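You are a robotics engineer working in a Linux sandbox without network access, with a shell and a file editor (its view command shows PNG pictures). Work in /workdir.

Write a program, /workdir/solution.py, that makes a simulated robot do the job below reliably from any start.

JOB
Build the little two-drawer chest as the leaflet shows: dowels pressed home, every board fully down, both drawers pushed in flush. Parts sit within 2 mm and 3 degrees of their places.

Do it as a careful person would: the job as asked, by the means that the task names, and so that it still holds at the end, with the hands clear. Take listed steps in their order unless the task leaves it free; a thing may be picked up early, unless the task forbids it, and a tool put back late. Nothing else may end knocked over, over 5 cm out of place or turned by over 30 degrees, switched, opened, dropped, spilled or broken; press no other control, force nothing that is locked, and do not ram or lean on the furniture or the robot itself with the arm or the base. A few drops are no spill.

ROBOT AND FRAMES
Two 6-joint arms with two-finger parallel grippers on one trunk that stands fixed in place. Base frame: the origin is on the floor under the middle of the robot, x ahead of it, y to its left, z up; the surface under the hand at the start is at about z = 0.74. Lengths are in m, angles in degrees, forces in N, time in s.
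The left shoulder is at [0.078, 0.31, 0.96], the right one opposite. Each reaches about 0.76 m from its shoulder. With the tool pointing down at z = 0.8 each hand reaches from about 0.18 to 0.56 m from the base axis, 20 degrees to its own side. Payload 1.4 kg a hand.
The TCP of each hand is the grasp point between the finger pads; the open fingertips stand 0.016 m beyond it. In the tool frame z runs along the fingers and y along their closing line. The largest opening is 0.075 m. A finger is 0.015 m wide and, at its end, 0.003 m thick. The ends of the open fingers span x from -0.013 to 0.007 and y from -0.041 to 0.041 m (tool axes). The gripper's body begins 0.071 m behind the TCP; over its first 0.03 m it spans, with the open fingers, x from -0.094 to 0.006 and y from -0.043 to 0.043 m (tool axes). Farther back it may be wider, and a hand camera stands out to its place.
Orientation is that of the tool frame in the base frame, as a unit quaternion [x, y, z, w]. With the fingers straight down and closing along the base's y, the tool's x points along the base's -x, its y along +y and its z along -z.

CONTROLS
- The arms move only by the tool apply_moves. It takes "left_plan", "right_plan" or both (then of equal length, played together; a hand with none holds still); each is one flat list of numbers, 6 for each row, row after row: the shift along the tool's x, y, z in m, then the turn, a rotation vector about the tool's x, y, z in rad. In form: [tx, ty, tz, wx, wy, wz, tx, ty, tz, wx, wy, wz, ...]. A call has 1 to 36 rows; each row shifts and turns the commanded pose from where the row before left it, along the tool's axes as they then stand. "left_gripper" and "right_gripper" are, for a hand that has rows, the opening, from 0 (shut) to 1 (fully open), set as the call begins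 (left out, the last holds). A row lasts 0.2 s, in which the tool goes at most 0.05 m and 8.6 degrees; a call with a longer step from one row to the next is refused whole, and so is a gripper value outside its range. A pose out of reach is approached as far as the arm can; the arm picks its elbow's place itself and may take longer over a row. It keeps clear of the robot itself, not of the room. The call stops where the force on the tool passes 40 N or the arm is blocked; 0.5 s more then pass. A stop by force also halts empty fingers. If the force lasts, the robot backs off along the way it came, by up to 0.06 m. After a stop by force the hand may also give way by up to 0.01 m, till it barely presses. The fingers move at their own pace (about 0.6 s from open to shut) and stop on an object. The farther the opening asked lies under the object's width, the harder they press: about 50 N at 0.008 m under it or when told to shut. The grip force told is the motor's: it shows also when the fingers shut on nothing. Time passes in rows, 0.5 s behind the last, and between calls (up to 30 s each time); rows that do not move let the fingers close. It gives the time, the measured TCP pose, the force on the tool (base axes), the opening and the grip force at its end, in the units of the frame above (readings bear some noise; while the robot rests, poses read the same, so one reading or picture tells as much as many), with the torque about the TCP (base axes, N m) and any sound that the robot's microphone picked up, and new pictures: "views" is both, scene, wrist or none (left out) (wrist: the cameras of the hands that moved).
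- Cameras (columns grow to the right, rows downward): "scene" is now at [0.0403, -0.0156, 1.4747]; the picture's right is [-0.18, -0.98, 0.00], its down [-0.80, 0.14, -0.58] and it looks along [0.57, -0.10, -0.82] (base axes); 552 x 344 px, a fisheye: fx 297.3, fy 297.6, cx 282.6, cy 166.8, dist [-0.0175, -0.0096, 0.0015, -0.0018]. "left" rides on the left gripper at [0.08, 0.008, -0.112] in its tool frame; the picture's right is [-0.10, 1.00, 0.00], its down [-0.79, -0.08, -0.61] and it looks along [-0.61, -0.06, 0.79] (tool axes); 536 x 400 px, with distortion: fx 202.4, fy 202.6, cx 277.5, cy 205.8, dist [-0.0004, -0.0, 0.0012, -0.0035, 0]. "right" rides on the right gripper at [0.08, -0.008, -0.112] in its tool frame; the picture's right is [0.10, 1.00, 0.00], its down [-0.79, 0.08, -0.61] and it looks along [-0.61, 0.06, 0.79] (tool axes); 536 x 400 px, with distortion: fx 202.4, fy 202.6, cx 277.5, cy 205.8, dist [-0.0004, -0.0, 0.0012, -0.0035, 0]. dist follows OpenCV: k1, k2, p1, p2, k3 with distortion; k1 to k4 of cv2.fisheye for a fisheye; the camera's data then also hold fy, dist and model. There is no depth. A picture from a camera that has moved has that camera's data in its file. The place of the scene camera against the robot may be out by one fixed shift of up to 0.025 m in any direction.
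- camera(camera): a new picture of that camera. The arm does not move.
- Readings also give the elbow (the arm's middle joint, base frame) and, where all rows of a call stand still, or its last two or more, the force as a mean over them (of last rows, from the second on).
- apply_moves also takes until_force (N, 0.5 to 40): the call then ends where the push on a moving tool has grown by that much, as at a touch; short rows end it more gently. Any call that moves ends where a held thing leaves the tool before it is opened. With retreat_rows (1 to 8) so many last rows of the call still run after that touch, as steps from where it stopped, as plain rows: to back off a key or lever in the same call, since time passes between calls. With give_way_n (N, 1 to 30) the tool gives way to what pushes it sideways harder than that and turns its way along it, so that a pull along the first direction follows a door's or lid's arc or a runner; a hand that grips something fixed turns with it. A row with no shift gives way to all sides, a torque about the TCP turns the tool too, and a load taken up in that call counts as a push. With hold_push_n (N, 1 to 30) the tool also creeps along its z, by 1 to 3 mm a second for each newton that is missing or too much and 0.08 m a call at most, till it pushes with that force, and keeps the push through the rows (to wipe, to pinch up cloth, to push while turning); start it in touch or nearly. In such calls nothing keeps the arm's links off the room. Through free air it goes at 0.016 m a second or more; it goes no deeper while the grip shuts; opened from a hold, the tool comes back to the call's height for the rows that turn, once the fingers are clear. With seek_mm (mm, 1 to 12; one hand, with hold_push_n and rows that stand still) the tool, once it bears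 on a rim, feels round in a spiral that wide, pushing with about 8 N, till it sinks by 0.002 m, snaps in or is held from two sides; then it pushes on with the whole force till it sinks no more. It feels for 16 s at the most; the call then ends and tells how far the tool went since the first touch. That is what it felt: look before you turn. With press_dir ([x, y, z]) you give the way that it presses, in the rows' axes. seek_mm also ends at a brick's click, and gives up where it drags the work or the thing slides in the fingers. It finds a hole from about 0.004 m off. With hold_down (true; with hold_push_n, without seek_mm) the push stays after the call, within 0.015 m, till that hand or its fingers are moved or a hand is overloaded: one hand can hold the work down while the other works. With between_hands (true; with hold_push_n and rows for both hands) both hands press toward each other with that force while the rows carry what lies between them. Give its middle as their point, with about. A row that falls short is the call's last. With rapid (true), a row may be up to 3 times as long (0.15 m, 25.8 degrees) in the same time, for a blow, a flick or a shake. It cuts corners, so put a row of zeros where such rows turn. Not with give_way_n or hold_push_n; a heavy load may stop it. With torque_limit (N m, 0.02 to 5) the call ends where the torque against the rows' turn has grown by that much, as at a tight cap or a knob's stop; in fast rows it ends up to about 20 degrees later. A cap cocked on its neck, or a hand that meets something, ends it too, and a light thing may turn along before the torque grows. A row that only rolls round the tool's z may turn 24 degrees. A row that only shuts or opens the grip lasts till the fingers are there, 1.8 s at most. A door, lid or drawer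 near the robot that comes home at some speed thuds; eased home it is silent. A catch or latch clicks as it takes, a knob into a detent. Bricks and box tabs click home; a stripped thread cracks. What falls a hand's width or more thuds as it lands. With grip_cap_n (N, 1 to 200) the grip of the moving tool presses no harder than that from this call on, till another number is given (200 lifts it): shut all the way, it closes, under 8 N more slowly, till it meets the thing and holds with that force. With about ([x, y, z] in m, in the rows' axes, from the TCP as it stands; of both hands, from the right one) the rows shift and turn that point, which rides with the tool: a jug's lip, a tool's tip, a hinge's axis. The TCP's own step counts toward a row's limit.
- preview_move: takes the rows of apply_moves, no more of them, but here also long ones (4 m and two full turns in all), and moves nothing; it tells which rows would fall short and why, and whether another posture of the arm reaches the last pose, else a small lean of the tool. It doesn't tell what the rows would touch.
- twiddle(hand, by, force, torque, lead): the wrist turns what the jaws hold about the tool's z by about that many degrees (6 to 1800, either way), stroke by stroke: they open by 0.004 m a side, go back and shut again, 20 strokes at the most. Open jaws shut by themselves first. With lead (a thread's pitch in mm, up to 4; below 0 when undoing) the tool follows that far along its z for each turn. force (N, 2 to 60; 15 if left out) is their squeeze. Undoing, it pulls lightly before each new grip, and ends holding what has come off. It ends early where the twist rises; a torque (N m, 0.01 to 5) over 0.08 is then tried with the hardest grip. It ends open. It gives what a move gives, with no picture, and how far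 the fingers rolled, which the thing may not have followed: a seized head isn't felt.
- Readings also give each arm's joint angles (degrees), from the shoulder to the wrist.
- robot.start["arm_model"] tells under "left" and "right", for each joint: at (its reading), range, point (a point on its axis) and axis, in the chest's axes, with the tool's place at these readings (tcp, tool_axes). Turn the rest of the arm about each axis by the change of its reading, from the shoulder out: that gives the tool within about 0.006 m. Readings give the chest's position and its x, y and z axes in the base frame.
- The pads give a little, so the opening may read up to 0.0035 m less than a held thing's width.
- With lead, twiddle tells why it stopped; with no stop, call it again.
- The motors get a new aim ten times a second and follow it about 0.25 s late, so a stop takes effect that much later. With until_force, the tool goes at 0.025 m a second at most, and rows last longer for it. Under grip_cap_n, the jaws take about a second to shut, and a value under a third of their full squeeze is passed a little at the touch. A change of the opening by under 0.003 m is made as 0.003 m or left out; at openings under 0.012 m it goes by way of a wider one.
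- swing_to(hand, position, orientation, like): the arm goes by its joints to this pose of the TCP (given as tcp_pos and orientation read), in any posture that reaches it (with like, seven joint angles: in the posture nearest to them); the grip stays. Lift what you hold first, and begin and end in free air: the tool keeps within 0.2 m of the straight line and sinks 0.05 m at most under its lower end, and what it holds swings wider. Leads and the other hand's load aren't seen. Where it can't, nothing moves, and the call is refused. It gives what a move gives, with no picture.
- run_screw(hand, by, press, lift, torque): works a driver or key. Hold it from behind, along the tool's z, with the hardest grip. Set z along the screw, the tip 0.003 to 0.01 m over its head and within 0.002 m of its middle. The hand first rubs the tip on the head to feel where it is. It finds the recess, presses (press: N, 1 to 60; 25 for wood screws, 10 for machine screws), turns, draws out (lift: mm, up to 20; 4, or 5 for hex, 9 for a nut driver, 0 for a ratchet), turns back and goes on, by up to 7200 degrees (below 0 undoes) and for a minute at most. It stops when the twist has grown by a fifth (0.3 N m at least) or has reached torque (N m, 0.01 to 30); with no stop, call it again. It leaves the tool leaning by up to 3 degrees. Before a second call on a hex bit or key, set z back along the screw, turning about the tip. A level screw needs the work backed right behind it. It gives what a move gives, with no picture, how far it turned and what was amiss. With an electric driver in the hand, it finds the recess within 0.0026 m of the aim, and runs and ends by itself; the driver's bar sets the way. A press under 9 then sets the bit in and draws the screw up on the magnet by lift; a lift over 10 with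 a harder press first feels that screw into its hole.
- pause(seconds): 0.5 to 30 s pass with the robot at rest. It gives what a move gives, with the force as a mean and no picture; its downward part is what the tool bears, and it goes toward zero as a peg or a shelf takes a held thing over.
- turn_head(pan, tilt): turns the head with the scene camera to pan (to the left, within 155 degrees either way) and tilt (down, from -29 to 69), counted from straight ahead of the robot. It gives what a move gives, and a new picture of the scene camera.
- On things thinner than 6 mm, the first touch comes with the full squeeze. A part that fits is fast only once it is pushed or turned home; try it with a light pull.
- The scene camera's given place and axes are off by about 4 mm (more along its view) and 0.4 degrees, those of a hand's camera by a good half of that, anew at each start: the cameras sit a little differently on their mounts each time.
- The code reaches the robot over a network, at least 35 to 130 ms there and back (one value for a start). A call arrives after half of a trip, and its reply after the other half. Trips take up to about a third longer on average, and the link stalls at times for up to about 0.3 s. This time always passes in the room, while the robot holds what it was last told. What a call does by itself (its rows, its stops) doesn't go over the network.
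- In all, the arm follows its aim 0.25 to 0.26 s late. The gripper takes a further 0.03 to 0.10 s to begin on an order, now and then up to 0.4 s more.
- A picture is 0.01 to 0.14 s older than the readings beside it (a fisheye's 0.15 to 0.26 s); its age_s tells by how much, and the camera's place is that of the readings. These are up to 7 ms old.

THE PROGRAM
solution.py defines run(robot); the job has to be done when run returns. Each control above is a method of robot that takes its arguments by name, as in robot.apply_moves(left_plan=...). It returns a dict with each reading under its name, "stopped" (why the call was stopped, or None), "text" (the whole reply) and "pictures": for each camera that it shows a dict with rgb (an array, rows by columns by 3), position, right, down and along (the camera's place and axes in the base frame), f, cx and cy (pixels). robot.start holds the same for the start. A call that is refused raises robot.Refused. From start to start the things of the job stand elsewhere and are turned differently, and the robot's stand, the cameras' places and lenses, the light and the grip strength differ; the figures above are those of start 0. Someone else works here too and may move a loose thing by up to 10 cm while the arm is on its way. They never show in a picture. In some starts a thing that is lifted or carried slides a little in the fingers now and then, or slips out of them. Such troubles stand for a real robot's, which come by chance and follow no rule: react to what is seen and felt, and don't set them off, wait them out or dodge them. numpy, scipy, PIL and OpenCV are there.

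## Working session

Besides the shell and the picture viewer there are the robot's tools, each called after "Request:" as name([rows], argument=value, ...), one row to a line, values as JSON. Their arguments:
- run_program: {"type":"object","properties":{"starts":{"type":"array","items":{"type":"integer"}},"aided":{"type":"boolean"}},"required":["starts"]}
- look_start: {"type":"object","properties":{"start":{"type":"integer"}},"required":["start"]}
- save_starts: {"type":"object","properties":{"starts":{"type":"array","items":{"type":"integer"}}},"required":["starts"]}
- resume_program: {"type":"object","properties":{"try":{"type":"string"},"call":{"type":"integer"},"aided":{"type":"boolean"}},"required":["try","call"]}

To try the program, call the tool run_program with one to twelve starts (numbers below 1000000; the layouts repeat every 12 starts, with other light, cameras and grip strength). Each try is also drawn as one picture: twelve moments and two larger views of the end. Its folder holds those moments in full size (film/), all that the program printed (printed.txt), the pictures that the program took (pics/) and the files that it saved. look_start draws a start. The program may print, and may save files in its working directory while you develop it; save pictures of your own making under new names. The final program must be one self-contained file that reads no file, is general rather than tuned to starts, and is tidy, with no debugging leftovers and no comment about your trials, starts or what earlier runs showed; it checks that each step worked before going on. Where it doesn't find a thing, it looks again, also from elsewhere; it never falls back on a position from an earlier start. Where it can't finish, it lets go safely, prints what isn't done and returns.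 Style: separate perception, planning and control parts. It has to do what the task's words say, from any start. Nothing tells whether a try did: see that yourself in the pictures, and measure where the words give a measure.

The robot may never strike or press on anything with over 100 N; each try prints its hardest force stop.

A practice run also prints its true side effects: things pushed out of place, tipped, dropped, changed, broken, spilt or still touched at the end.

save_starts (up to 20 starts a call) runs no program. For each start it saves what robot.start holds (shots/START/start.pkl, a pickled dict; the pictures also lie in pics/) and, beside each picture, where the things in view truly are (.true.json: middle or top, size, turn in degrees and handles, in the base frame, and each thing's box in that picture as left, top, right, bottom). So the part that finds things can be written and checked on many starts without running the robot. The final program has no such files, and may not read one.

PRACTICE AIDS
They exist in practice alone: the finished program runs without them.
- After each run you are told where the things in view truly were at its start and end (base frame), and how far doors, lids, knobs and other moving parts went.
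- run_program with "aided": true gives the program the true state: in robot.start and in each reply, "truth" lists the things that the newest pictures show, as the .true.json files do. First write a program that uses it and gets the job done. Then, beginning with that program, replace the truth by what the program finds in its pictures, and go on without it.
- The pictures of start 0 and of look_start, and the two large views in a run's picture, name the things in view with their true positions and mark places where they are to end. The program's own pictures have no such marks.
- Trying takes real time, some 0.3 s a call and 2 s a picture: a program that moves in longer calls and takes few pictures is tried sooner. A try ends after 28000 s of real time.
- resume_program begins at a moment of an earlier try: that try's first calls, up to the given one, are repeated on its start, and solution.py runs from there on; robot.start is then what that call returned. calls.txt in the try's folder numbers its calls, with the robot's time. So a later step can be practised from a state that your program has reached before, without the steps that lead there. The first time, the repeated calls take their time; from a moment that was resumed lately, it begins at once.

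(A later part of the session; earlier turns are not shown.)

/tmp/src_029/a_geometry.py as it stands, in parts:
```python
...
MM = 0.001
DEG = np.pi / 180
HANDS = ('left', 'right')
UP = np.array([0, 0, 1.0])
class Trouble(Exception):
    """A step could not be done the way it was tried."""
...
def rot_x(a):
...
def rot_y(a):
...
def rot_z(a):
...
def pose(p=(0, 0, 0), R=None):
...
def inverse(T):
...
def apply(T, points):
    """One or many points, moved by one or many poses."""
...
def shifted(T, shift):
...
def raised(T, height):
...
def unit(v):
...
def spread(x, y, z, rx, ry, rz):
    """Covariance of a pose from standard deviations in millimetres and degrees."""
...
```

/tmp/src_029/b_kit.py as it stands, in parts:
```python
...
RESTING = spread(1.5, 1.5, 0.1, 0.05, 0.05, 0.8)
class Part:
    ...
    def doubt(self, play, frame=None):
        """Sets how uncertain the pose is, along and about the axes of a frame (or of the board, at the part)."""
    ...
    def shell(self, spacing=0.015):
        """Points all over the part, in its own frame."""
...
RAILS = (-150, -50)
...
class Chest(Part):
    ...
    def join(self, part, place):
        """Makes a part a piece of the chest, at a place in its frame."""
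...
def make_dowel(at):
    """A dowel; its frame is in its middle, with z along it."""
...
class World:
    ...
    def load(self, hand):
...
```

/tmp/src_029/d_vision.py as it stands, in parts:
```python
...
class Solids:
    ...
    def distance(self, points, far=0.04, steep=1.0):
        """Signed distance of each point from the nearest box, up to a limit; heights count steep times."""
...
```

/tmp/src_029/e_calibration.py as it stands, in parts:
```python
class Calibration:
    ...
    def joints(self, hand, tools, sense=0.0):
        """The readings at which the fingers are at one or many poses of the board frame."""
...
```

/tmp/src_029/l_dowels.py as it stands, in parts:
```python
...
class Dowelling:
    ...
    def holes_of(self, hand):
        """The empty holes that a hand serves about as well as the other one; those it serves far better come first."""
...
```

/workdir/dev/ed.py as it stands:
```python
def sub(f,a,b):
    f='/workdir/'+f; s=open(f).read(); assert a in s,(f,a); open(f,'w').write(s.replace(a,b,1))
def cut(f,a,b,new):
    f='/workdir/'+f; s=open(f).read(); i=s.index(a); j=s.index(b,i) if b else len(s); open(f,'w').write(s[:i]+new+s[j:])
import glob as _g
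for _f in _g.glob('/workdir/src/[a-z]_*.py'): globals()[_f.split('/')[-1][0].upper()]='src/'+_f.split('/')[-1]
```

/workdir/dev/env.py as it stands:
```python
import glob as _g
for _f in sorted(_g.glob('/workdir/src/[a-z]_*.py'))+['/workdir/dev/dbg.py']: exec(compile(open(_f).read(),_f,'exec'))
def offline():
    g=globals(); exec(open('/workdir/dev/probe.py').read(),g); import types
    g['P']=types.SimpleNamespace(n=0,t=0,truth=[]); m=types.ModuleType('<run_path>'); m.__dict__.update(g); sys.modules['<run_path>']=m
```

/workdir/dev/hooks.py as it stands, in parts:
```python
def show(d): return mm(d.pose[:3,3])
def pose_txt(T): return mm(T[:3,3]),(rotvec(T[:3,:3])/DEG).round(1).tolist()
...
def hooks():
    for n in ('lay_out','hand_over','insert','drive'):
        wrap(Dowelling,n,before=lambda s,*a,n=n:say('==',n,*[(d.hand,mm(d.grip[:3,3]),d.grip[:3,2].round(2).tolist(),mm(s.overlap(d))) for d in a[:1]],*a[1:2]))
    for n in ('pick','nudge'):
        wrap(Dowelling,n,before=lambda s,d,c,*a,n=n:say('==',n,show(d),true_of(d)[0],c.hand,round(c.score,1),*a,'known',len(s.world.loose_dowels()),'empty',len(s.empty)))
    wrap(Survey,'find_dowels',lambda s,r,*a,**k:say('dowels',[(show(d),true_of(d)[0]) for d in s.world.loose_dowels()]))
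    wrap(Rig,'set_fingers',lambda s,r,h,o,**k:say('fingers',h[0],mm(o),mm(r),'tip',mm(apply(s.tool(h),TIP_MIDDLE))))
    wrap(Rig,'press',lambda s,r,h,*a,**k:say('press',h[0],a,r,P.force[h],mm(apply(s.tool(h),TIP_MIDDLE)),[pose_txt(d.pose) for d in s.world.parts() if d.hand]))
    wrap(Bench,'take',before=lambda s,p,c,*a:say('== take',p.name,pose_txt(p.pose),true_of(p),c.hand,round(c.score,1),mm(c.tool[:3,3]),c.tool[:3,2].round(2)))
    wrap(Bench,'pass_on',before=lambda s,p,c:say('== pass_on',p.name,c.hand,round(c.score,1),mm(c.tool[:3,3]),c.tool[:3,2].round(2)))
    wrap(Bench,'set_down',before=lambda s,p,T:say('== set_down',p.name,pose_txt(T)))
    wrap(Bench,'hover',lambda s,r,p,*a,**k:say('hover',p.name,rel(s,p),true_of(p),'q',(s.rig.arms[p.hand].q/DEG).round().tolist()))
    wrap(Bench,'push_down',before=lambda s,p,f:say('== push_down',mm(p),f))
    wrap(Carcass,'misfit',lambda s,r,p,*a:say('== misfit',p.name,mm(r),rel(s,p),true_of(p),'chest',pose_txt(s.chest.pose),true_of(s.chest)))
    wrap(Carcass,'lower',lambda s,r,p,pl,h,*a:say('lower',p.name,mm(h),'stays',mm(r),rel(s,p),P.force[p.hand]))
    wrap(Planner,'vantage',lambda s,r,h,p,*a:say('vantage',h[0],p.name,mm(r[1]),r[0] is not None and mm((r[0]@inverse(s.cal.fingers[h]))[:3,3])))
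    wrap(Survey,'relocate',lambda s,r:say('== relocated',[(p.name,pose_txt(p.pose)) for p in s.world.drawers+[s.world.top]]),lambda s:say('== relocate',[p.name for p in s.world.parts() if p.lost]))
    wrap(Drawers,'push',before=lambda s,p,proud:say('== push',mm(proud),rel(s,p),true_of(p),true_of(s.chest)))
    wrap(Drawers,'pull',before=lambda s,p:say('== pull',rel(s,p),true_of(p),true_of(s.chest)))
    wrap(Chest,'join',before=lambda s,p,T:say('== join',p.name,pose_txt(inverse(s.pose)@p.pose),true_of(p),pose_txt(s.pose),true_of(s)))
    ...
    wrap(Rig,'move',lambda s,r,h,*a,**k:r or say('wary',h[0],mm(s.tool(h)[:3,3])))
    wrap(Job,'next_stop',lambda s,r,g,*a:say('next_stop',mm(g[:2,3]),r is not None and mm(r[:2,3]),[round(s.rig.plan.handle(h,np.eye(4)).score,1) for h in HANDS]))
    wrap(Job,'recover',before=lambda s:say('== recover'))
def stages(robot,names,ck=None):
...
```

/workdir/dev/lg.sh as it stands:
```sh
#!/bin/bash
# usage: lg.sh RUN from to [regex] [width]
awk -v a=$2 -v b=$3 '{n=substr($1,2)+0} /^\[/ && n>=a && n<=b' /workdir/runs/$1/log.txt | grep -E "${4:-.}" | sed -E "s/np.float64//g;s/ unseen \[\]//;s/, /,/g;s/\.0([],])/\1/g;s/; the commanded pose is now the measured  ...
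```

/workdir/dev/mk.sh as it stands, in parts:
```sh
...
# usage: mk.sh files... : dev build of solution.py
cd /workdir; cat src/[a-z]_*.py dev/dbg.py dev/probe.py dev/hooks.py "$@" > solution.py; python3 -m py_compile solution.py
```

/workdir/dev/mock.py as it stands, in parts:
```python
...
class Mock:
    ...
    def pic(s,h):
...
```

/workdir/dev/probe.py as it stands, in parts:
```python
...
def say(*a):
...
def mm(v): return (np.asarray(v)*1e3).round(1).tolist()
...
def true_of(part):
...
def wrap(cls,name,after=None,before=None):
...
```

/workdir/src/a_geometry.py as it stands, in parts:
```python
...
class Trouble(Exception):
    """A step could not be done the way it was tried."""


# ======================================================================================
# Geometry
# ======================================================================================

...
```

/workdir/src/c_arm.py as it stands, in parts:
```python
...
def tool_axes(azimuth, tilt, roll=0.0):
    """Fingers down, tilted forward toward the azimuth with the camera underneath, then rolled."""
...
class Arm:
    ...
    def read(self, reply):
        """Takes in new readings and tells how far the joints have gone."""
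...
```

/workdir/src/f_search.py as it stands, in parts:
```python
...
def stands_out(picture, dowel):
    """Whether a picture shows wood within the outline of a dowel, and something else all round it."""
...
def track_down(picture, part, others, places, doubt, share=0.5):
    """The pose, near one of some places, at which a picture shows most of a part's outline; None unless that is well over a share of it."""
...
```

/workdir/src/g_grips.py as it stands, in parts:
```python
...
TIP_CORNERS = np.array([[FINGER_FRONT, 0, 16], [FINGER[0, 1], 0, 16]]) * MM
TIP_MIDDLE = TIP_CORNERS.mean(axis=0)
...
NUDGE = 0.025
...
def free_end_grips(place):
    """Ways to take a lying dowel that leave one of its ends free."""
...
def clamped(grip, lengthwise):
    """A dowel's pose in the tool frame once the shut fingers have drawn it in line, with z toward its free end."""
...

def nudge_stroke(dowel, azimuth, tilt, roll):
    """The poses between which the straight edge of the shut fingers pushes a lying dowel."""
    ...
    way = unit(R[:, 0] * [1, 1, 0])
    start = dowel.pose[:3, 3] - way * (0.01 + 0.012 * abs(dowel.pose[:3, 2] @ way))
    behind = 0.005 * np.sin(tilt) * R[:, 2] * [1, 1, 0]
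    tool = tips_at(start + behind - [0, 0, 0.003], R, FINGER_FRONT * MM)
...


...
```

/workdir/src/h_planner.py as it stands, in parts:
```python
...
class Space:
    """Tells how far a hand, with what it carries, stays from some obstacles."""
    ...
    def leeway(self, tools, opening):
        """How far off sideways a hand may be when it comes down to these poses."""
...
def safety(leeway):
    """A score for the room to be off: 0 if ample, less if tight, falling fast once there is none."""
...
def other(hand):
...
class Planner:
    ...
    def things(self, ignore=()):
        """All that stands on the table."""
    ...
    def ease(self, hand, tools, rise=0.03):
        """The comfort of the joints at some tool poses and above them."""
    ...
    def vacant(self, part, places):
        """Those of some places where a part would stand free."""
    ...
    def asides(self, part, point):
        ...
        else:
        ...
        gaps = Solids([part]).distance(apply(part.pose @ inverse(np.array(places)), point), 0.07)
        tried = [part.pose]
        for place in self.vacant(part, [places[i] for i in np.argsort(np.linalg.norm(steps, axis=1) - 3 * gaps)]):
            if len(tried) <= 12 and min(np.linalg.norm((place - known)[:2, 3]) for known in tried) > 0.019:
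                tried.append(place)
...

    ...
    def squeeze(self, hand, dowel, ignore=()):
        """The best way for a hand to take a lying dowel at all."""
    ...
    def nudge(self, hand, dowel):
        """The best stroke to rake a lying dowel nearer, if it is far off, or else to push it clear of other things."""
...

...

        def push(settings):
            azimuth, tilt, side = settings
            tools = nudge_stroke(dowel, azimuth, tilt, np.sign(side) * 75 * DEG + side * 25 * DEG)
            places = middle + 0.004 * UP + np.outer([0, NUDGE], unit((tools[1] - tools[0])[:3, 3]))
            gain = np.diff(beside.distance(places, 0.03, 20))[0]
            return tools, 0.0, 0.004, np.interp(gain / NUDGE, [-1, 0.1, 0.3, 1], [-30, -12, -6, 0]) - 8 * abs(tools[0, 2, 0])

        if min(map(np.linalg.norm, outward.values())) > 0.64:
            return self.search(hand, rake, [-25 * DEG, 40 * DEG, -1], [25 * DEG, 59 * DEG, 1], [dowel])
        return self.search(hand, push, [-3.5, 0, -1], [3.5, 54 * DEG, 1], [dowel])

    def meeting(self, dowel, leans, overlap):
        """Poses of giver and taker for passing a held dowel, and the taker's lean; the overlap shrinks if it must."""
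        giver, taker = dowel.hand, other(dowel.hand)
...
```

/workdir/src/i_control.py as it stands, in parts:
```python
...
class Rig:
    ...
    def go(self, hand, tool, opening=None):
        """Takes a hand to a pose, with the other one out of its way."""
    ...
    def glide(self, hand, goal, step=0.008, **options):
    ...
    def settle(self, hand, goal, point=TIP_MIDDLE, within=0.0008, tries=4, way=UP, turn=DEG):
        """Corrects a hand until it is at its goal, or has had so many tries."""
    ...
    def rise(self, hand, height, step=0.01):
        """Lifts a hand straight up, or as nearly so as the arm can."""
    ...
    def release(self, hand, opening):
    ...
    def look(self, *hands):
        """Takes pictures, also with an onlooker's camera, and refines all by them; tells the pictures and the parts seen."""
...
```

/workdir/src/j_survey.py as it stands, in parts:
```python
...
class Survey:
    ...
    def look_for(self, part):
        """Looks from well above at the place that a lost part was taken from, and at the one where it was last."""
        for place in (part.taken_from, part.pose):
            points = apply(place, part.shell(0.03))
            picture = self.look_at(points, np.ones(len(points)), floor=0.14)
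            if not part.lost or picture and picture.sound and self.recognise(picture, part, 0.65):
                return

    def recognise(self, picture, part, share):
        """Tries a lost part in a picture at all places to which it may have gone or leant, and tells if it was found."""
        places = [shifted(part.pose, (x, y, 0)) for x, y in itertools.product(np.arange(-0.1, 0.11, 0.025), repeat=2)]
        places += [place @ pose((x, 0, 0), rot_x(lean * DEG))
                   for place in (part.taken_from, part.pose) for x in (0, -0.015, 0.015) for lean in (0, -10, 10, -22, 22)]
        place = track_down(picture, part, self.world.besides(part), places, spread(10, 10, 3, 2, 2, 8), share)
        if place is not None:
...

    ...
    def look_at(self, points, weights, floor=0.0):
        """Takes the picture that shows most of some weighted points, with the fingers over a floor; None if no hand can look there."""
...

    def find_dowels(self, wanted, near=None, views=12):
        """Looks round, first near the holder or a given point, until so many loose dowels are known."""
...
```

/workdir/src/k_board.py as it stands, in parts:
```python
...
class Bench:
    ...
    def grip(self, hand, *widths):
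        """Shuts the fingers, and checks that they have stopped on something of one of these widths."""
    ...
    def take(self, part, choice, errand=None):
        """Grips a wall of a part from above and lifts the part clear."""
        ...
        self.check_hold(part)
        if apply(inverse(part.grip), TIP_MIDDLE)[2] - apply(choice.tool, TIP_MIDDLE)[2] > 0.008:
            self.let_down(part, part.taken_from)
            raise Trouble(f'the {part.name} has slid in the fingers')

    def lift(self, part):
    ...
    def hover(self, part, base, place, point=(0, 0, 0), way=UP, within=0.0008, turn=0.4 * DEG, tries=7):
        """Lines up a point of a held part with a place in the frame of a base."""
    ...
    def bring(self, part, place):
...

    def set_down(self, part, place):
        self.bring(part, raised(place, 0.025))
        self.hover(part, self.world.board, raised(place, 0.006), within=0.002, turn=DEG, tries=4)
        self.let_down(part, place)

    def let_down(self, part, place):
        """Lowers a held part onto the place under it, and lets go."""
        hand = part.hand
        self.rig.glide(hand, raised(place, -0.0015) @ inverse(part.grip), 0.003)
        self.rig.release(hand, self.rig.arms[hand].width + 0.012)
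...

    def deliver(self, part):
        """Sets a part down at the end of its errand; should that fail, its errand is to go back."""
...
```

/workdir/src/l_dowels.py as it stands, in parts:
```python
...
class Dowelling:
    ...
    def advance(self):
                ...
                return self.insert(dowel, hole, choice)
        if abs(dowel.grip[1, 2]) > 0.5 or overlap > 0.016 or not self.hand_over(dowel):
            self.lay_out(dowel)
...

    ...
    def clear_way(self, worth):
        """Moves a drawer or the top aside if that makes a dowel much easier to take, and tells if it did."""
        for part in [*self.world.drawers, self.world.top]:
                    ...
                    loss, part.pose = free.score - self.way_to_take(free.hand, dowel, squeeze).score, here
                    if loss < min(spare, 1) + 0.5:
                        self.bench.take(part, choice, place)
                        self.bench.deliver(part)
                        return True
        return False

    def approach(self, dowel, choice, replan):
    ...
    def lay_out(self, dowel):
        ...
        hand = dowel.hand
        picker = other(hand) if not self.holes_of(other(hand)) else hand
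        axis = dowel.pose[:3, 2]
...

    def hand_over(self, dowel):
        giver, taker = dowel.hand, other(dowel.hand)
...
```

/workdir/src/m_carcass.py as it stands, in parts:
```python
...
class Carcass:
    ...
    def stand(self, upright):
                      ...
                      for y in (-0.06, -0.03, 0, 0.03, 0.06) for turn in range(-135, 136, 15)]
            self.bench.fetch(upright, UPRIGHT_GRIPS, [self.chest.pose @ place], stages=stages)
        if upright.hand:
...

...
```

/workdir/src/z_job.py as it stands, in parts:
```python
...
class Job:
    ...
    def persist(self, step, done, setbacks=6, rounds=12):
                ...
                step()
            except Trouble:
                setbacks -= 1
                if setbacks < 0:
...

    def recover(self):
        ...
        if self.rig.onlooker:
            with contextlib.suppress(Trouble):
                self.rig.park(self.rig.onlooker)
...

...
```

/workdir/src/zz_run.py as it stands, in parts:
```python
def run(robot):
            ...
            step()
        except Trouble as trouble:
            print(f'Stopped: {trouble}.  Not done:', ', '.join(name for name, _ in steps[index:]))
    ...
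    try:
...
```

```bash
cd /workdir; python3 dev/tr.py 029_start84 664 676 back; python3 dev/jt.py 029_start84 left 667 672 | cut -c1-200; python3 - <<'E'
import pickle
L=pickle.load(open('runs/029_start84/log.pkl','rb'))
for i in range(666,673):
    n,k,r=L[i]; print(i,round(r['t'],1),r['left_tcp_pos'],r['left_width'],r['left_grasp_force'],r.get('heard'),[ (t['centre'],t['tilt'],t['yaw']) for t in r.get('truth',[]) if 'back' in t['name']])
E
python3 dev/cr.py 029_start84 2 1 666l 669l
```

```text
664 apply [([2, 323, 37], 0.0, 0)]  0.0146 0.0409
667 apply [([2, 322, 37], 0.0, 0)]  0.0022 0.0409
668 apply [([-5, 322, 47], 0.0, 5)]  0.0017 0.0409
670 apply [([-4, 322, 48], -1.0, 5)]  0.0017 0.0409
671 apply [([-7, 322, 37], 0.0, 0)]  0.0 0.0409
667 1 dc  0.00  0.00  0.00  0.00  0.00  0.00 | dq  0.12  0.04 -0.01 -0.02  0.01 -0.27 | lead -0.21  0.14  0.07 -0.40 -0.35 -0.24 F [-3  0  2] [  5.  15. 126.  25.  -3.   4.]
668 6 dc  0.00 -4.39 -3.42  8.04  0.00  0.00 | dq -0.09 -4.02 -3.06  7.18 -0.03  0.01 | lead -0.12 -0.24 -0.29  0.45 -0.32 -0.25 F [ 0  0 -2] 
669 1 dc  0.00  0.00  0.00  0.00  0.00  0.00 | dq  0.00 -0.02 -0.00  0.03 -0.00  0.00 | lead -0.12 -0.22 -0.29  0.42 -0.32 -0.25 F [ 1  0 -4] 
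671 23 dc -47.80 -3.51 -7.13  9.57  7.28 29.02 | dq -7.72 -8.29 -3.60  3.80 -1.15  0.35 | lead -40.23  4.59 -3.75  6.16  8.07 28.41 F [ 0  0 -2] 
666 1289.0 [0.3588, 0.3369, 0.8193] 0.0146 0.0 None [([0.399, 0.336, 0.786], 0, 0.0)]
667 1290.1 [0.3588, 0.3373, 0.8191] 0.0022 50.2 None [([0.399, 0.335, 0.786], 0, 0.0)]
668 1291.9 [0.3577, 0.3368, 0.8491] 0.0017 50.1 None [([0.392, 0.335, 0.796], 5, 0.0)]
669 1292.8 [0.3576, 0.3368, 0.8492] 0.0017 50.1 None [([0.392, 0.335, 0.796], 5, 0.0)]
670 1298.9 [0.358, 0.3369, 0.8496] 0.0017 49.9 None [([0.393, 0.335, 0.797], 5, -1.0)]
671 1300.9 [0.3779, 0.2992, 0.9063] 0.0 33.7 None [([0.39, 0.335, 0.786], 0, 0.0)]
672 1302.0 [0.3777, 0.2992, 0.9059] 0.0 34.3 None [([0.39, 0.335, 0.786], 0, 0.0)]
```

View /tmp/a.png

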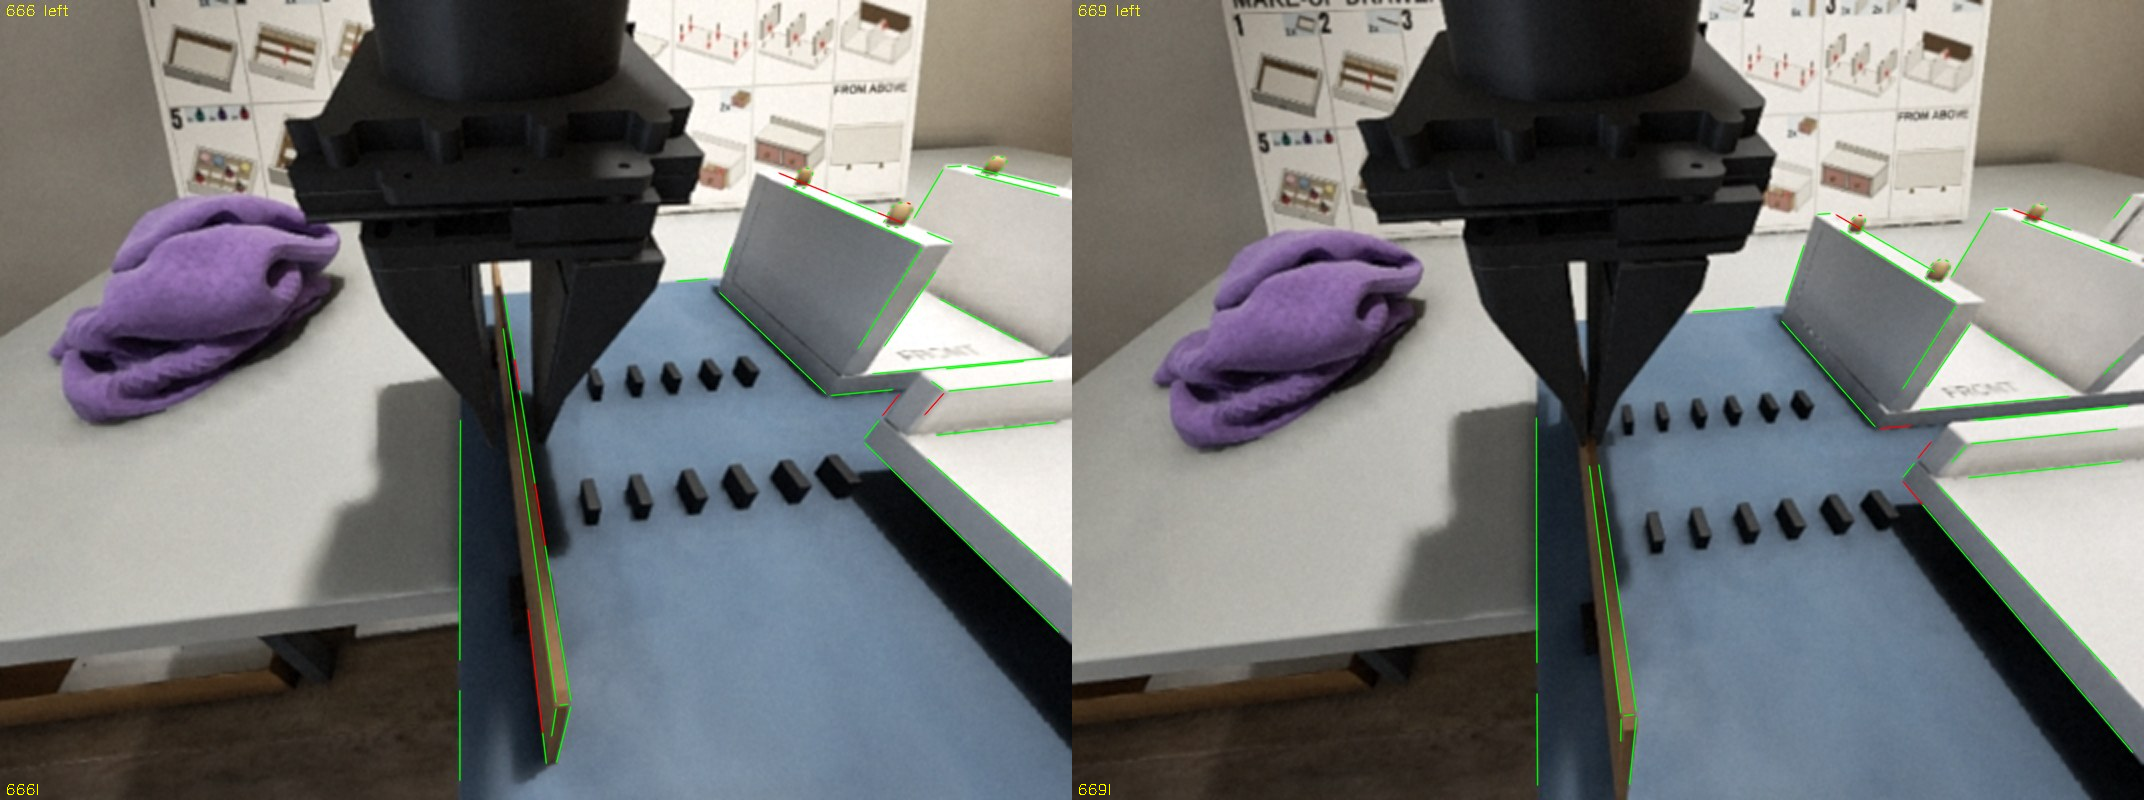

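```bash
cd /workdir; python3 - <<'E'
import pickle,glob
for run in sorted(glob.glob('runs/02[89]_*')):
    try: L=pickle.load(open(run+'/log.pkl','rb'))
    except: continue
    out=[]
    for h in('left','right'):
        cur=None
        for i,(n,k,r) in enumerate(L):
            if h+'_width' not in r: continue
            w=r[h+'_width']
            if h+'_gripper' in k:
                if cur and len(cur[1])>2 and not 0.005<cur[1][0]<0.0068: out.append((cur[0],h[0],round(cur[1][0]*1e3,1),round((min(cur[1])-cur[1][0])*1e3,1),round((max(cur[1])-cur[1][0])*1e3,1)))
                cur=(i,[]) if k[h+'_gripper']==0 and w>0.001 else None
            if cur: cur[1].append(w)
    print(run[-2:],' '.join(f'{a}{b}:{c}({d},{e})' for a,b,c,d,e in sorted(out) if c<16))
E
```

```text
78 41l:2.1(0.0,0.0) 55r:2.1(0.0,0.0) 102r:11.7(0.0,0.0) 150r:7.5(-0.2,0.0) 212r:7.5(-0.2,0.0)
84 354r:7.6(0.0,0.0) 376l:11.8(0.0,0.0) 538l:14.6(0.0,0.0) 566l:14.3(0.0,0.0) 609l:14.6(0.0,0.0)
85 110r:6.8(0.0,0.0) 310r:7.5(0.0,0.3) 542l:14.6(0.0,0.0) 567l:14.6(0.0,0.0) 600l:14.6(0.0,0.0)
86 111l:6.8(0.0,0.0) 251l:6.8(-0.3,0.0) 333l:6.8(-0.3,0.0) 399r:7.5(0.0,0.0) 517l:6.8(0.0,0.0) 635l:14.6(0.0,0.0) 665l:14.6(0.0,0.0) 690l:14.6(0.0,0.0) 746l:2.0(0.0,0.0) 796l:11.9(0.0,0.0) 829l:7.5(0.0,0.3) 894r:4.8(0.0,0.0) 921r:4.4(0.0,0.0) 943l:7.5(0.0,0.0)
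87 542r:7.6(0.0,16.6)
88 330l:11.7(0.0,0.0) 444r:7.5(0.0,0.0) 542l:14.5(0.0,0.0) 570l:14.5(-14.5,0.0) 587l:14.5(0.0,0.0) 619l:14.5(0.0,0.0) 680l:2.0(0.0,0.0) 719l:11.7(0.0,0.0) 749r:4.4(0.0,0.0) 771l:7.7(0.0,0.0) 847r:4.4(0.0,0.0) 877l:7.5(0.0,0.0)
89 602l:14.3(0.0,0.0) 627l:14.3(0.0,0.0) 662l:14.3(0.0,0.0) 761l:2.0(0.0,0.0) 802l:11.9(0.0,0.0) 835l:7.5(0.0,0.0) 900r:4.4(0.0,0.0) 921l:7.5(0.0,0.0)
91 110r:6.8(0.0,0.0) 186l:6.8(-0.3,0.0) 288l:4.7(0.0,0.0) 378l:6.8(-0.3,0.0) 502l:6.8(-0.3,0.0) 526l:14.4(0.0,0.0) 555l:14.4(0.0,0.0) 587l:14.4(0.0,0.0) 641l:2.2(0.0,0.0) 686l:11.9(0.0,0.0) 734l:7.6(0.0,0.0)
92 254r:7.4(0.0,0.0) 519l:14.5(0.0,0.0) 548l:14.5(0.0,0.0) 569r:14.5(0.0,0.0) 631l:14.5(0.0,0.0) 700l:2.2(0.0,0.0) 713r:2.2(0.0,0.0) 760r:11.8(0.0,0.0) 791r:7.6(0.0,0.0) 900r:7.6(-0.2,0.0)
93 371l:11.8(0.0,0.0) 468l:6.8(0.0,0.0) 493l:14.4(0.0,0.0) 519l:14.4(-0.4,0.0) 586r:14.4(0.0,0.0) 660l:14.4(0.0,0.0) 716l:2.0(0.0,0.0) 804l:2.0(0.0,0.0) 898l:11.8(0.0,0.0) 927r:7.6(0.0,0.0) 986r:4.4(0.0,0.0) 1008l:7.6(0.0,0.0)
94 294l:11.9(0.0,0.0)
95 393l:11.8(0.0,0.0)
```

```bash
cd /workdir; dev/lg.sh 029_start88 563 590 . 200 | head -30; python3 dev/tr.py 029_start88 568 575 side;  dev/lg.sh 029_start93 512 590 '==|TROUBLE|lower|hover|!|stray' 220 | head -50
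```

```text
564 look l [(278,293)]
565 settle l [-0,0.3,-0.5]
566 look l [(280,294)]
568 settle l [-0,0.1,-1.1]
569 look l [(262,272)]
570 fingers l 0.0 14.5 tip [-6.3,232.6,53.6]
571   ! {'stopped': 'row 6 (left hand): the held thing left the tool'}
571 TROUBLE row 6 (left hand): the held thing left the tool
571 == recover
576 == relocate ['right side']
579 == relocated [('drawer',([-177.3,-320.5,-0.1],[-0,-0.2,12.9])),('drawer',([111.2,-349.3,-0],[-0.1,-0,61.6])),('top',([-128.3,29.9,25],[-0,0,-0]))]
579 == take right side ([-7.6,226.3,14.7],[0.5,0,1.1]) ([1.1,232.1,42],-1,0) left -0.3 [-9.3,0,70.7] [ 0.21  0.   -0.98]
581 look l [(276,296)]
583 settle l [-0.4,-0.5,-1.3]
584 look l [(283,294)]
585 settle l [-0.3,0.3,-1.1]
586 look l [(257,272)]
587 fingers l 0.0 14.5 tip [-6.9,233.7,54.3]
589 look l [(278,298)] ('held',(49,46),[5.8,-0.2,70.3],[-0.22,0,-0.98])
568 apply [([-8, 278, 42], -88.0, 0), ([-6, 231, 42], -88.0, 0)]  0.0265 0.0206
570 apply [([-8, 278, 42], -88.0, 0), ([-6, 232, 42], -89.0, 0)]  0.0145 0.0206
571 apply [([-8, 278, 42], -88.0, 0), ([-7, 232, 42], -89.0, 0)]  0.0 0.0206
521   stray right side (53,20) [-10.6,-0.9,-7] 9.9
525   stray right side (103,43) [8.4,-2.4,-12.4] 11.4
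549 hover right side ([1.2,-126.5,36.9],[0.2,-1.1,-0.2]) ([86,-128,79],0,1) q [-39,66,26,73,-13,-36]
550 lower right side 11.0 stays 2.6 ([6.3,-129.8,30.5],[-0.4,-1.1,-0]) [3,-2,6]
559 == misfit right side inf ([0.1,-127.9,29.7],[0.3,7.5,0.2]) ([91,-129,71],0,8) chest ([85.2,-0.5,0.3],[0.2,0.1,-0]) ([86,-1,8],0,0)
561 == misfit right side inf ([0.4,-128,29.1],[0.3,7.6,0.3]) ([91,-129,71],0,8) chest ([85.3,-0.5,0.3],[0.1,0.1,0.1]) ([86,-1,8],0,0)
563 == misfit right side inf ([0.5,-128.1,29.4],[0.5,7.8,0.3]) ([91,-129,71],0,8) chest ([85.2,-0.5,0.3],[0.1,0.2,0.1]) ([86,-1,8],0,0)
565 == misfit right side inf ([0.3,-128.2,29.3],[0.4,7.7,0.2]) ([91,-129,71],0,8) chest ([85.3,-0.4,0.3],[0.1,0.2,0.1]) ([86,-1,8],0,0)
567 == misfit right side inf ([0.5,-128,29.2],[0.4,8,0.3]) ([91,-129,71],0,8) chest ([85.2,-0.5,0.3],[0.1,0.1,-0]) ([86,-1,8],0,0)
569 == misfit right side inf ([0.3,-127.8,29.6],[0.2,7.4,0.3]) ([91,-129,71],0,8) chest ([85.3,-0.2,0.4],[0.1,0.2,-0.1]) ([86,-1,8],0,0)
569 TROUBLE the right side is not fully down
569 == recover
572 == take right side ([85.6,-128.1,29.8],[0.2,7.6,0.3]) ([91,-129,71],0,8) right -0.8 [-11.5,0,70] [ 0.34  0.   -0.94]
573   ! {'right hand out of reach,approached as far as the arm can': "row 7 (row 7: the arm can't take that pose from this posture; short by 0.004 m and 5.0 degrees)"}
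573 TROUBLE right hand out of reach,approached as far as the arm can
573 == recover
576 == take right side ([85.6,-128.1,29.8],[0.2,7.6,0.3]) ([91,-129,71],0,8) right -0.8 [-11.5,0,70] [ 0.34  0.   -0.94]
```

```bash
cd /workdir; cat > /tmp/e4.py <<'E'
exec(open('/workdir/dev/ed.py').read()); Z='src/z_job.py'
sub(K,"""        if apply(inverse(part.grip), TIP_MIDDLE)[2] - apply(choice.tool, TIP_MIDDLE)[2] > 0.008:
            self.let_down(part, part.taken_from)
            raise Trouble(f'the {part.name} has slid in the fingers')
""","")
cut(K,"    def set_down","        self.rig.glide(hand, raised(place, -0.0015)",'''    def set_down(self, part, place):
        hand = part.hand
        self.bring(part, raised(place, 0.025))
        self.hover(part, self.world.board, raised(place, 0.006), within=0.002, turn=DEG, tries=4)
''')
cut(J,"        for place in (part.taken_from, part.pose):\n            points","        place = track_down(",'''        for place in (part.taken_from, part.pose):
            part.pose, points = place, apply(place, part.shell(0.03))
            part.doubt(4 * RESTING)
            picture = self.look_at(points, np.ones(len(points)), floor=0.14)
            if not part.lost or picture and picture.sound and self.recognise(picture, part, 0.65):
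                return

    def recognise(self, picture, part, share):
        """Tries a lost part in a picture at all places to which it may have gone or leant, and tells if it was found."""
        places = [shifted(part.pose, (x, y, 0)) for x, y in itertools.product(np.arange(-0.1, 0.11, 0.025), repeat=2)]
        places += [part.pose @ pose((x, 0, 0), rot_x(lean * DEG)) for x in (0, -0.015, 0.015) for lean in (-10, 10, -22, 22)]
''')
# H: laying a dowel down
sub(H,"    def meeting(self, dowel",'''    def laying(self, dowel, picker):
        """The tool pose for letting go of a held dowel on the loose top, and its place there, where a hand can take it by one end."""
        spots = apply(self.world.top.pose, [(x, y, 0.015) for x in (-0.03, -0.01, 0.01) for y in np.arange(-0.09, 0.1, 0.03)])
        ends = np.vstack([apply(dowel.grip, dowel.rounds[0][0]), TIP_CORNERS])
        turns = [tool_axes(azimuth * DEG, tilt * DEG) for azimuth in range(0, 360, 15) for tilt in range(-24, 57, 8)]
        tools = np.array([pose(spot - np.r_[R[:2] @ dowel.grip[:3, 3], (ends @ R[2]).min()], R)
                          for R in turns for spot in spots if spot[0] > RAILS[0] * MM])
        held = tools @ dowel.grip
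        scores = self.ease(dowel.hand, tools) - 8 * np.abs(held[:, 2, 2]) + tools[:, 2, 2] ** 2 - 1
        space, best = Space(self.things()), (-14, None, None)
        for i in np.argsort(-scores)[:400]:
            if scores[i] > best[0]:
                place = pose([*held[i, :2, 3], spots[0, 2] + 0.004], rot_z(np.arctan2(held[i, 1, 2], held[i, 0, 2])) @ rot_y(np.pi / 2))
                picks = free_end_grips(place).tools
                # The dowel may come to rest a little off its place.
                score = scores[i] + np.max(self.ease(picker, picks) + safety(space.leeway(picks, 0.018) - 0.005))
                score += safety(space.leeway(raised(tools[i], 0.005), self.arms[dowel.hand].width + 0.01) - 0.003)
                best = max(best, (score, tools[i], place), key=lambda option: option[0])
        if best[1] is None:
            raise Trouble('there is no room to lay the dowel down')
        return best[1:]

    def meeting(self, dowel''')
cut(L,"        picker = other(hand) if not","    def hand_over",'''        tool, place = self.plan.laying(dowel, hand if self.holes_of(other(hand)) else other(hand))
        self.rig.go(hand, raised(tool, 0.03))
        self.rig.look(hand)
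        self.rig.settle(hand, raised(tool, 0.008), within=0.002)
        self.rig.glide(hand, raised(tool, -0.001), 0.004)
        self.rig.release(hand, self.rig.arms[hand].width + 0.01)
        dowel.pose = pose([*dowel.pose[:2, 3], place[2, 3]], place[:3, :3])
        dowel.doubt(spread(3, 3, 0.4, 1, 1, 8))
        self.rig.rise(hand, 0.035)
        self.rig.look(hand)

''')
sub(L,"if abs(dowel.grip[1, 2]) > 0.5 or overlap > 0.016 or not","if abs(dowel.grip[1, 2]) > 0.5 or dowel.grip[2, 2] < -0.7 or overlap > 0.016 or not")
# I: look again before moving something aside, and keep that move short
sub(L,"""                    if loss < min(spare, 1) + 0.5:
                        self.bench.take(part, choice, place)
                        self.bench.deliver(part)
                        return True
""","""                    if loss < min(spare, 1) + 0.5:
                        if self.survey.still_there(dowel):
                            self.bench.take(part, choice, place)
                            self.bench.deliver(part)
                        return True
""")
sub(L,'''"""Moves a drawer or the top aside if that makes a dowel much easier to take, and tells if it did."""''','''"""Moves a drawer or the top aside if that makes a dowel much easier to take, and tells if there was such a move to try."""''')
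sub(J,"    def find_dowels(",'''    def still_there(self, dowel):
        """Takes another look at a loose dowel, and strikes it out unless it shows."""
        points = apply(dowel.pose, dowel.shell()) + 0.002 * UP
        picture = self.look_at(points, np.ones(len(points)))
        if picture is not None and not stands_out(picture, dowel):
            self.world.dowels.remove(dowel)
        return dowel in self.world.dowels

    def find_dowels(''')
sub(H,"""        tried = [part.pose]
        for place in self.vacant(part, [places[i] for i in np.argsort(np.linalg.norm(steps, axis=1) - 3 * gaps)]):
""","""        tried, lengths = [part.pose], np.linalg.norm(steps, axis=1)
        for place in self.vacant(part, [places[i] for i in np.argsort(lengths - 3 * gaps) if lengths[i] < 0.3]):
""")
E
python3 /tmp/e4.py; grep -h "== set_down drawer\|== take drawer" runs/029_*/log.txt | cut -c1-100 | grep -B1 set_down | grep -v '^--'
```

```text
[347 667s] == take drawer ([-134.4, -281.1, -0.3], [-0.0, -0.2, 0.5]) ([-83.0, -280.0, 36.0], 0.0, 0
[356 682s] == set_down drawer ([-133.0, -324.5, 0.0], [0.0, 0.0, 0.5])
[301 616s] == take drawer ([-134.0, -279.6, 0.3], [-0.2, -0.2, 0.7]) ([-84.0, -280.0, 36.0], 0.0, 0)
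[312 642s] == set_down drawer ([-177.9, -293.8, 0.0], [0.0, 0.0, -19.3])
[390 801s] == take drawer ([38.9, -279.7, 0.9], [-0.5, -0.4, 0.1]) ([88.0, -280.0, 36.0], 0.0, 0) ri
[401 829s] == set_down drawer ([3.0, -261.2, 0.0], [0.0, 0.0, -44.9])
[882 1787s] == take drawer ([-111.3, -349.4, -0.6], [-0.2, -0.2, 82.9]) ([-107.0, -300.0, 36.0], 83.
[896 1810s] == set_down drawer ([-87.5, -246.4, 0.0], [0.0, 0.0, -60.0])
[900 1820s] == set_down drawer ([-111.1, -349.5, -0.4], [-0.2, -0.2, 83.1])
[910 1834s] == take drawer ([-111.5, -349.7, -0.4], [-0.0, -0.0, 83.0]) ([-107.0, -301.0, 36.0], 82.
[923 1852s] == set_down drawer ([-87.5, -246.4, 0.0], [0.0, 0.0, -60.0])
[532 1138s] == take drawer ([38.1, -280.0, 0.0], [-0.0, -0.1, 0.2]) ([86.0, -280.0, 36.0], 0.0, 0) r
[544 1158s] == set_down drawer ([-205.0, 203.8, 0.0], [0.0, 0.0, 0.2])
[434 867s] == take drawer ([50.8, -329.5, 0.2], [-0.1, -0.2, 106.0]) ([34.1, -283.4, 36.0], 105.0, 0
[446 894s] == set_down drawer ([111.4, -348.1, 0.0], [0.0, 0.0, 61.0])
[740 1508s] == take drawer ([-177.9, -319.9, -0.1], [-0.1, -0.2, 13.0]) ([-129.9, -308.7, 36.0], 13.
[751 1527s] == set_down drawer ([-87.5, -246.4, 0.0], [0.0, 0.0, -60.0])
[838 1728s] == take drawer ([111.5, -349.1, 0.0], [-0.1, -0.1, 61.4]) ([134.4, -305.9, 36.0], 61.0, 
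[849 1745s] == set_down drawer ([-87.5, -246.4, 0.0], [0.0, 0.0, -60.0])
[890 1799s] == take drawer ([60.5, -323.9, 0.3], [0.1, 0.0, -4.6]) ([110.7, -327.1, 36.0], -5.0, 0) 
[902 1818s] == set_down drawer ([-87.5, -246.4, 0.0], [0.0, 0.0, -60.0])
[281 565s] == take drawer ([-134.3, -281.1, 0.1], [-0.1, -0.1, 0.4]) ([-83.9, -280.6, 36.0], 0.0, 0)
[290 580s] == set_down drawer ([-133.0, -324.4, 0.0], [0.0, 0.0, 0.4])
[246 478s] == take drawer ([-135.1, -280.5, 0.1], [-0.2, -0.0, 0.4]) ([-85.1, -280.5, 36.0], 0.0, 0)
[256 495s] == set_down drawer ([-133.0, -324.4, 0.0], [0.0, 0.0, 0.4])
[975 1907s] == take drawer ([130.4, -310.3, 0.3], [-0.1, 0.1, 167.8]) ([85.0, -300.0, 36.0], 168.0, 
[988 1927s] == set_down drawer ([-117.5, -246.4, 0.0], [0.0, 0.0, -60.0])
```

```bash
cd /workdir; cat > /tmp/e5.py <<'E'
exec(open('/workdir/dev/ed.py').read()); Z='src/z_job.py'
sub(H,"if lengths[i] < 0.3]","if lengths[i] < 0.2]")
sub(G,"def nudge_stroke(dowel, azimuth, tilt, roll):","def nudge_stroke(dowel, azimuth, tilt, roll, aside):")
sub(G,"way * (0.01 + 0.012 * abs(dowel.pose[:3, 2] @ way))\n","way * (0.01 + 0.012 * abs(dowel.pose[:3, 2] @ way)) + aside * np.cross(UP, way)\n")
cut(H,"        def push(settings):","        if min(map(np.linalg.norm, outward",'''        def push(settings):
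            azimuth, tilt, side, aside = settings
            tools = nudge_stroke(dowel, azimuth, tilt, np.sign(side) * 75 * DEG + side * 25 * DEG, aside)
            # Room that is gained only after more such strokes counts for less.
            strokes = np.arange(0, 7.1, 0.5)
            rooms = beside.distance(middle + 0.004 * UP + np.outer(NUDGE * strokes, unit((tools[1] - tools[0])[:3, 3])), 0.03, 20)
            gains = (rooms - rooms[0]) / NUDGE
            open_ = np.minimum.accumulate(gains) > -0.08
            gain = np.max(gains * np.interp(strokes, [0, 1, 1.5, 7], [0, 1, 0.5, 0.25]), where=open_, initial=0) if open_[2] else -1
            merit = np.interp(gain, [-1, 0.1, 0.3, 1], [-30, -12, -6, 0]) - 8 * abs(tools[0, 2, 0]) - abs(aside) / 0.003
            return tools, 0.0, 0.004, merit

''')
sub(H,"[-3.5, 0, -1], [3.5, 54 * DEG, 1], [dowel])","[-3.5, 0, -1, -0.0025], [3.5, 54 * DEG, 1, 0.0025], [dowel])")
E
python3 /tmp/e5.py; cat > dev/g2.py <<'E'
exec(open('/workdir/dev/env.py').read()); offline()
import time
job=load('029_start87/draw_board_near'); pl=job.rig.plan; w=job.world
for p,a in (((13.4,-29),90),((13.4,60),90),((-29,-29),90),((85,139),0),((60,-139),0),((60,-159),0),((156.6,30),90),((-10,0),0)):
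    d=make_dowel(pose((p[0]*MM,p[1]*MM,0.004),rot_z(a*DEG)@rot_y(np.pi/2))); w.dowels=[d]; t=time.time()
    sq=[round(float(pl.squeeze(h,d).score),1) for h in HANDS]; sq2=[round(float(pl.squeeze(h,d,[w.top]).score),1) for h in HANDS]
    ns=[pl.nudge(h,d) for h in HANDS]
    print(p,a,sq,sq2,[(round(float(n.score),1),n.tool is not None and mm((n.end-n.tool)[:2,3])) for n in ns],round(time.time()-t,1))
# laying
for g in (clamped(pose((0.005,0,0.013),rot_y(a*DEG)),False) for a in (90,100,120,147,-80,-60)):
  for h in HANDS:
    d=make_dowel(np.eye(4)); d.hand=h; d.grip=g; w.dowels=[d]; job.rig.arms[h].width=0.0064; t=time.time()
    T,place=pl.laying(d,other(h)); print(h,g[:3,2].round(2),'tilt',round(np.arccos(-T[2,2])/DEG),'slope',round(np.arcsin((T@g)[2,2])/DEG),mm(place[:3,3]),mm((T@g)[2,3]),(pl.cal.joints(h,T)/DEG).round(),round(time.time()-t,1))
d.grip=clamped(pose((0.004,0,0.0135)),True); T,place=pl.laying(d,other(h)); print(round(np.arccos(-T[2,2])/DEG),mm((T@d.grip)[:3,3]),mm(place[:3,3]))
E
python3 dev/g2.py
```

```text
(13.4, -29) 90 [-20.4, -20.6] [-23.8, -20.6] [(-16.8, [0.0, 31.0]), (-15.2, [0.2, -31.0])] 1.3
(13.4, 60) 90 [-26.9, -13.5] [-22.3, -13.4] [(-10.9, [0.1, 31.0]), (-36.1, [-0.3, -31.0])] 1.6
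(-29, -29) 90 [-2.7, -12.1] [-0.0, -0.1] [(-36.1, [-17.2, 25.8]), (-34.6, [-8.7, 29.8])] 1.0
(85, 139) 0 [-13.3, -35.3] [-14.7, -48.8] [(-7.9, [-31.0, -0.6]), (-76.8, [27.2, -15.0])] 0.9
(60, -139) 0 [-19.9, -6.6] [-14.1, -6.6] [(-50.1, [-31.0, -0.0]), (-7.3, [-31.0, 0.2])] 1.0
(60, -159) 0 [-11.3, -3.9] [-12.3, -4.5] [(-25.3, [-31.0, -0.8]), (-26.0, [-31.0, 0.1])] 1.0
(156.6, 30) 90 [-10.8, -24.7] [-9.2, -33.7] [(-35.5, [-0.1, 31.0]), (-68.6, [-6.4, 30.3])] 0.9
(-10, 0) 0 [-0.1, -0.3] [-0.1, -0.3] [(-11.7, [-5.1, 30.6]), (-13.2, [-9.8, 29.4])] 2.2
left [1. 0. 0.] tilt 0 slope 0 [-110.6, -59.9, 44.0] 44.0 [-50.  47.  78.  52.   1. -19.] 1.5
right [1. 0. 0.] tilt 0 slope 0 [-110.2, 90.1, 44.0] 44.0 [53. 58. 58. 64. -3. 93.] 1.0
left [ 0.98  0.   -0.17] tilt 8 slope 2 [-130.4, 30.2, 44.0] 44.5 [-44.  24. 115.  30.  -1. -13.] 1.0
right [ 0.98  0.   -0.17] tilt 8 slope 2 [-130.7, -89.8, 44.0] 44.5 [ 43.  25. 113.  43.   5.  98.] 0.9
left [ 0.87  0.   -0.5 ] tilt 32 slope -2 [-110.7, -89.9, 44.0] 44.5 [-54.  26. 116.   3.   5.   6.] 1.0
right [ 0.87  0.   -0.5 ] tilt 32 slope -2 [-130.7, -89.8, 44.0] 44.5 [ 38.  23. 118.  32. -34. -86.] 0.9
left [ 0.54  0.   -0.84] tilt 56 slope 1 [-90.6, -59.9, 44.0] 44.3 [-52.  22. 145. -46.  -4.  -3.] 1.1
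right [ 0.54  0.   -0.84] tilt 56 slope 1 [-130.6, -59.8, 44.0] 44.2 [ 31.  31. 116.  30. -59. -93.] 0.9
left [ 0.98 -0.   -0.17] tilt 8 slope 2 [-130.4, 30.2, 44.0] 44.5 [-44.  24. 115.  30.  -1. -13.] 0.9
right [ 0.98 -0.   -0.17] tilt 8 slope 2 [-130.7, -89.8, 44.0] 44.5 [ 43.  25. 113.  43.   5.  98.] 0.9
left [ 0.87 -0.   -0.5 ] tilt 32 slope -2 [-110.7, -89.9, 44.0] 44.5 [-54.  26. 116.   3.   5.   6.] 1.0
right [ 0.87 -0.   -0.5 ] tilt 32 slope -2 [-130.7, -89.8, 44.0] 44.5 [ 38.  23. 118.  32. -34. -86.] 0.9
0 [-110.7, -89.9, 44.0] [-110.7, -89.9, 44.0]
```

```bash
cd /workdir; cat > /tmp/e6.py <<'E'
exec(open('/workdir/dev/ed.py').read()); Z='src/z_job.py'
sub(M,"UPRIGHT_GRIPS, [self.chest.pose @ place], stages=stages)","UPRIGHT_GRIPS, [self.chest.pose @ raised(place, 0.012)], stages=stages)")
sub(A,'''    """A step could not be done the way it was tried."""
''','''    """A step could not be done the way it was tried."""


# A step also fails if a computation in it finds nothing to work on.
MISHAPS = (Trouble, ValueError, LookupError, cv2.error)
''')
sub(Z,"""            except Trouble:
                setbacks -= 1""","""            except MISHAPS:
                setbacks -= 1""")
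s=open('/workdir/src/zz_run.py').read().replace('except Trouble as','except MISHAPS as').replace('suppress(Trouble)','suppress(*MISHAPS)'); open('/workdir/src/zz_run.py','w').write(s)
s=open('/workdir/'+Z).read().replace('suppress(Trouble)','suppress(*MISHAPS)'); open('/workdir/'+Z,'w').write(s)
sub('dev/hooks.py',"before=lambda s:say('== recover'))","before=lambda s:say('== recover','' if sys.exc_info()[0] is Trouble else traceback.format_exc()))\n    wrap(Survey,'recognise',lambda s,r,pic,p,*a:say('== recognise',p.name,pic.hand,r,pose_txt(p.pose),true_of(p)))\n    wrap(Survey,'still_there',lambda s,r,d:say('== still_there',show(d),r))\n    wrap(Rig,'forget_command',before=lambda s,*h:len(h)==1 and sys._getframe(2).f_code.co_name=='move' and say('DESYNC',h,((s.arms[h[0]].command-s.arms[h[0]].q)/DEG).round(1)))")
E
python3 /tmp/e6.py; cat dev/mock2.py; echo "Survey.still_there=lambda s,d:True" >> dev/mock2.py; dev/mk_all.sh
```

```text
def dbg_route(pl,hand,goal,opening):
    pl.last=(hand,pl.arms[hand].q,goal,opening)
wrap(Planner,'route',before=dbg_route)
_ti=trouble_init
def trouble_init(self,*a):
    _ti(self,*a)
    if 'free way' in a[0]:
        pl=sys._getframe(1).f_locals['self']; f=sys._getframe(1).f_locals
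        say('route',f['hand'],(f['start']/DEG).round(),(f['goal']/DEG).round(),'least',f['ends'],mm(pl.cal.tool(f['hand'],f['goal'])[:3,3]),[mm(f['space'].clearance(pl.cal.tool(f['hand'],np.array([q]+u[3])),f['opening'])) for q,u in zip((f['start'],f['goal']),f['ups'])])
layout 0: dow 702 1140; up 887 1453; fit_back 951 1571; top_on 1002 1657; drw 1169 1958; board_back 1206 2019; <lambda> 1208 2028; calls 1208 t 2027.800000000002 cpu 79
layout 1: dow 702 1118; up 888 1420; fit_back 955 1537; top_on 1005 1621; drw 1216 2016; board_back 1254 2085; <lambda> 1256 2094; calls 1256 t 2094.2000000000066 cpu 65
layout 2: FAILED dow ce
Trouble: no loose dowel can be taken
calls 552 t 883.3999999999946 cpu 20
layout 3: dow 591 949; up 771 1259; fit_back 832 1379; top_on 883 1471; drw 1062 1784; board_back 1098 1843; <lambda> 1100 1852; calls 1100 t 1852.0000000000016 cpu 58
layout 4: dow 739 1212; FAILED up ing)
Trouble: left hand out of reach
calls 757 t 1236.3999999999953 cpu 27
layout 5: dow 642 1016; up 817 1302; fit_back 882 1421; top_on 935 1514; drw 1110 1840; board_back 1144 1904; <lambda> 1146 1913; calls 1146 t 1913.3999999999992 cpu 56
layout 6: dow 680 1100; up 904 1483; fit_back 985 1631; top_on 1039 1722; drw 1216 2039; board_back 1252 2098; <lambda> 1254 2107; calls 1254 t 2107.0000000000036 cpu 76
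layout 7: dow 725 1163; up 917 1486; fit_back 984 1608; top_on 1036 1695; drw 1236 2044; board_back 1268 2097; <lambda> 1270 2106; calls 1270 t 2106.4000000000055 cpu 63
layout 8: dow 622 1007; up 804 1309; fit_back 888 1462; top_on 941 1557; drw 1113 1869; board_back 1146 1924; <lambda> 1148 1934; calls 1148 t 1933.6000000000004 cpu 66
layout 9: dow 652 1043; up 841 1350; fit_back 908 1470; top_on 961 1562; drw 1172 1937; board_back 1209 2004; <lambda> 1211 2014; calls 1211 t 2013.6000000000054 cpu 62
layout 10: dow 554 885; up 751 1210; fit_back 837 1370; top_on 888 1461; drw 1066 1788; board_back 1103 1855; <lambda> 1105 1864; calls 1105 t 1864.3999999999994 cpu 57
layout 11: dow 650 1073; up 846 1404; fit_back 930 1560; top_on 981 1649; drw 1171 1981; board_back 1206 2039; <lambda> 1208 2048; calls 1208 t 2047.999999999997 cpu 64
```

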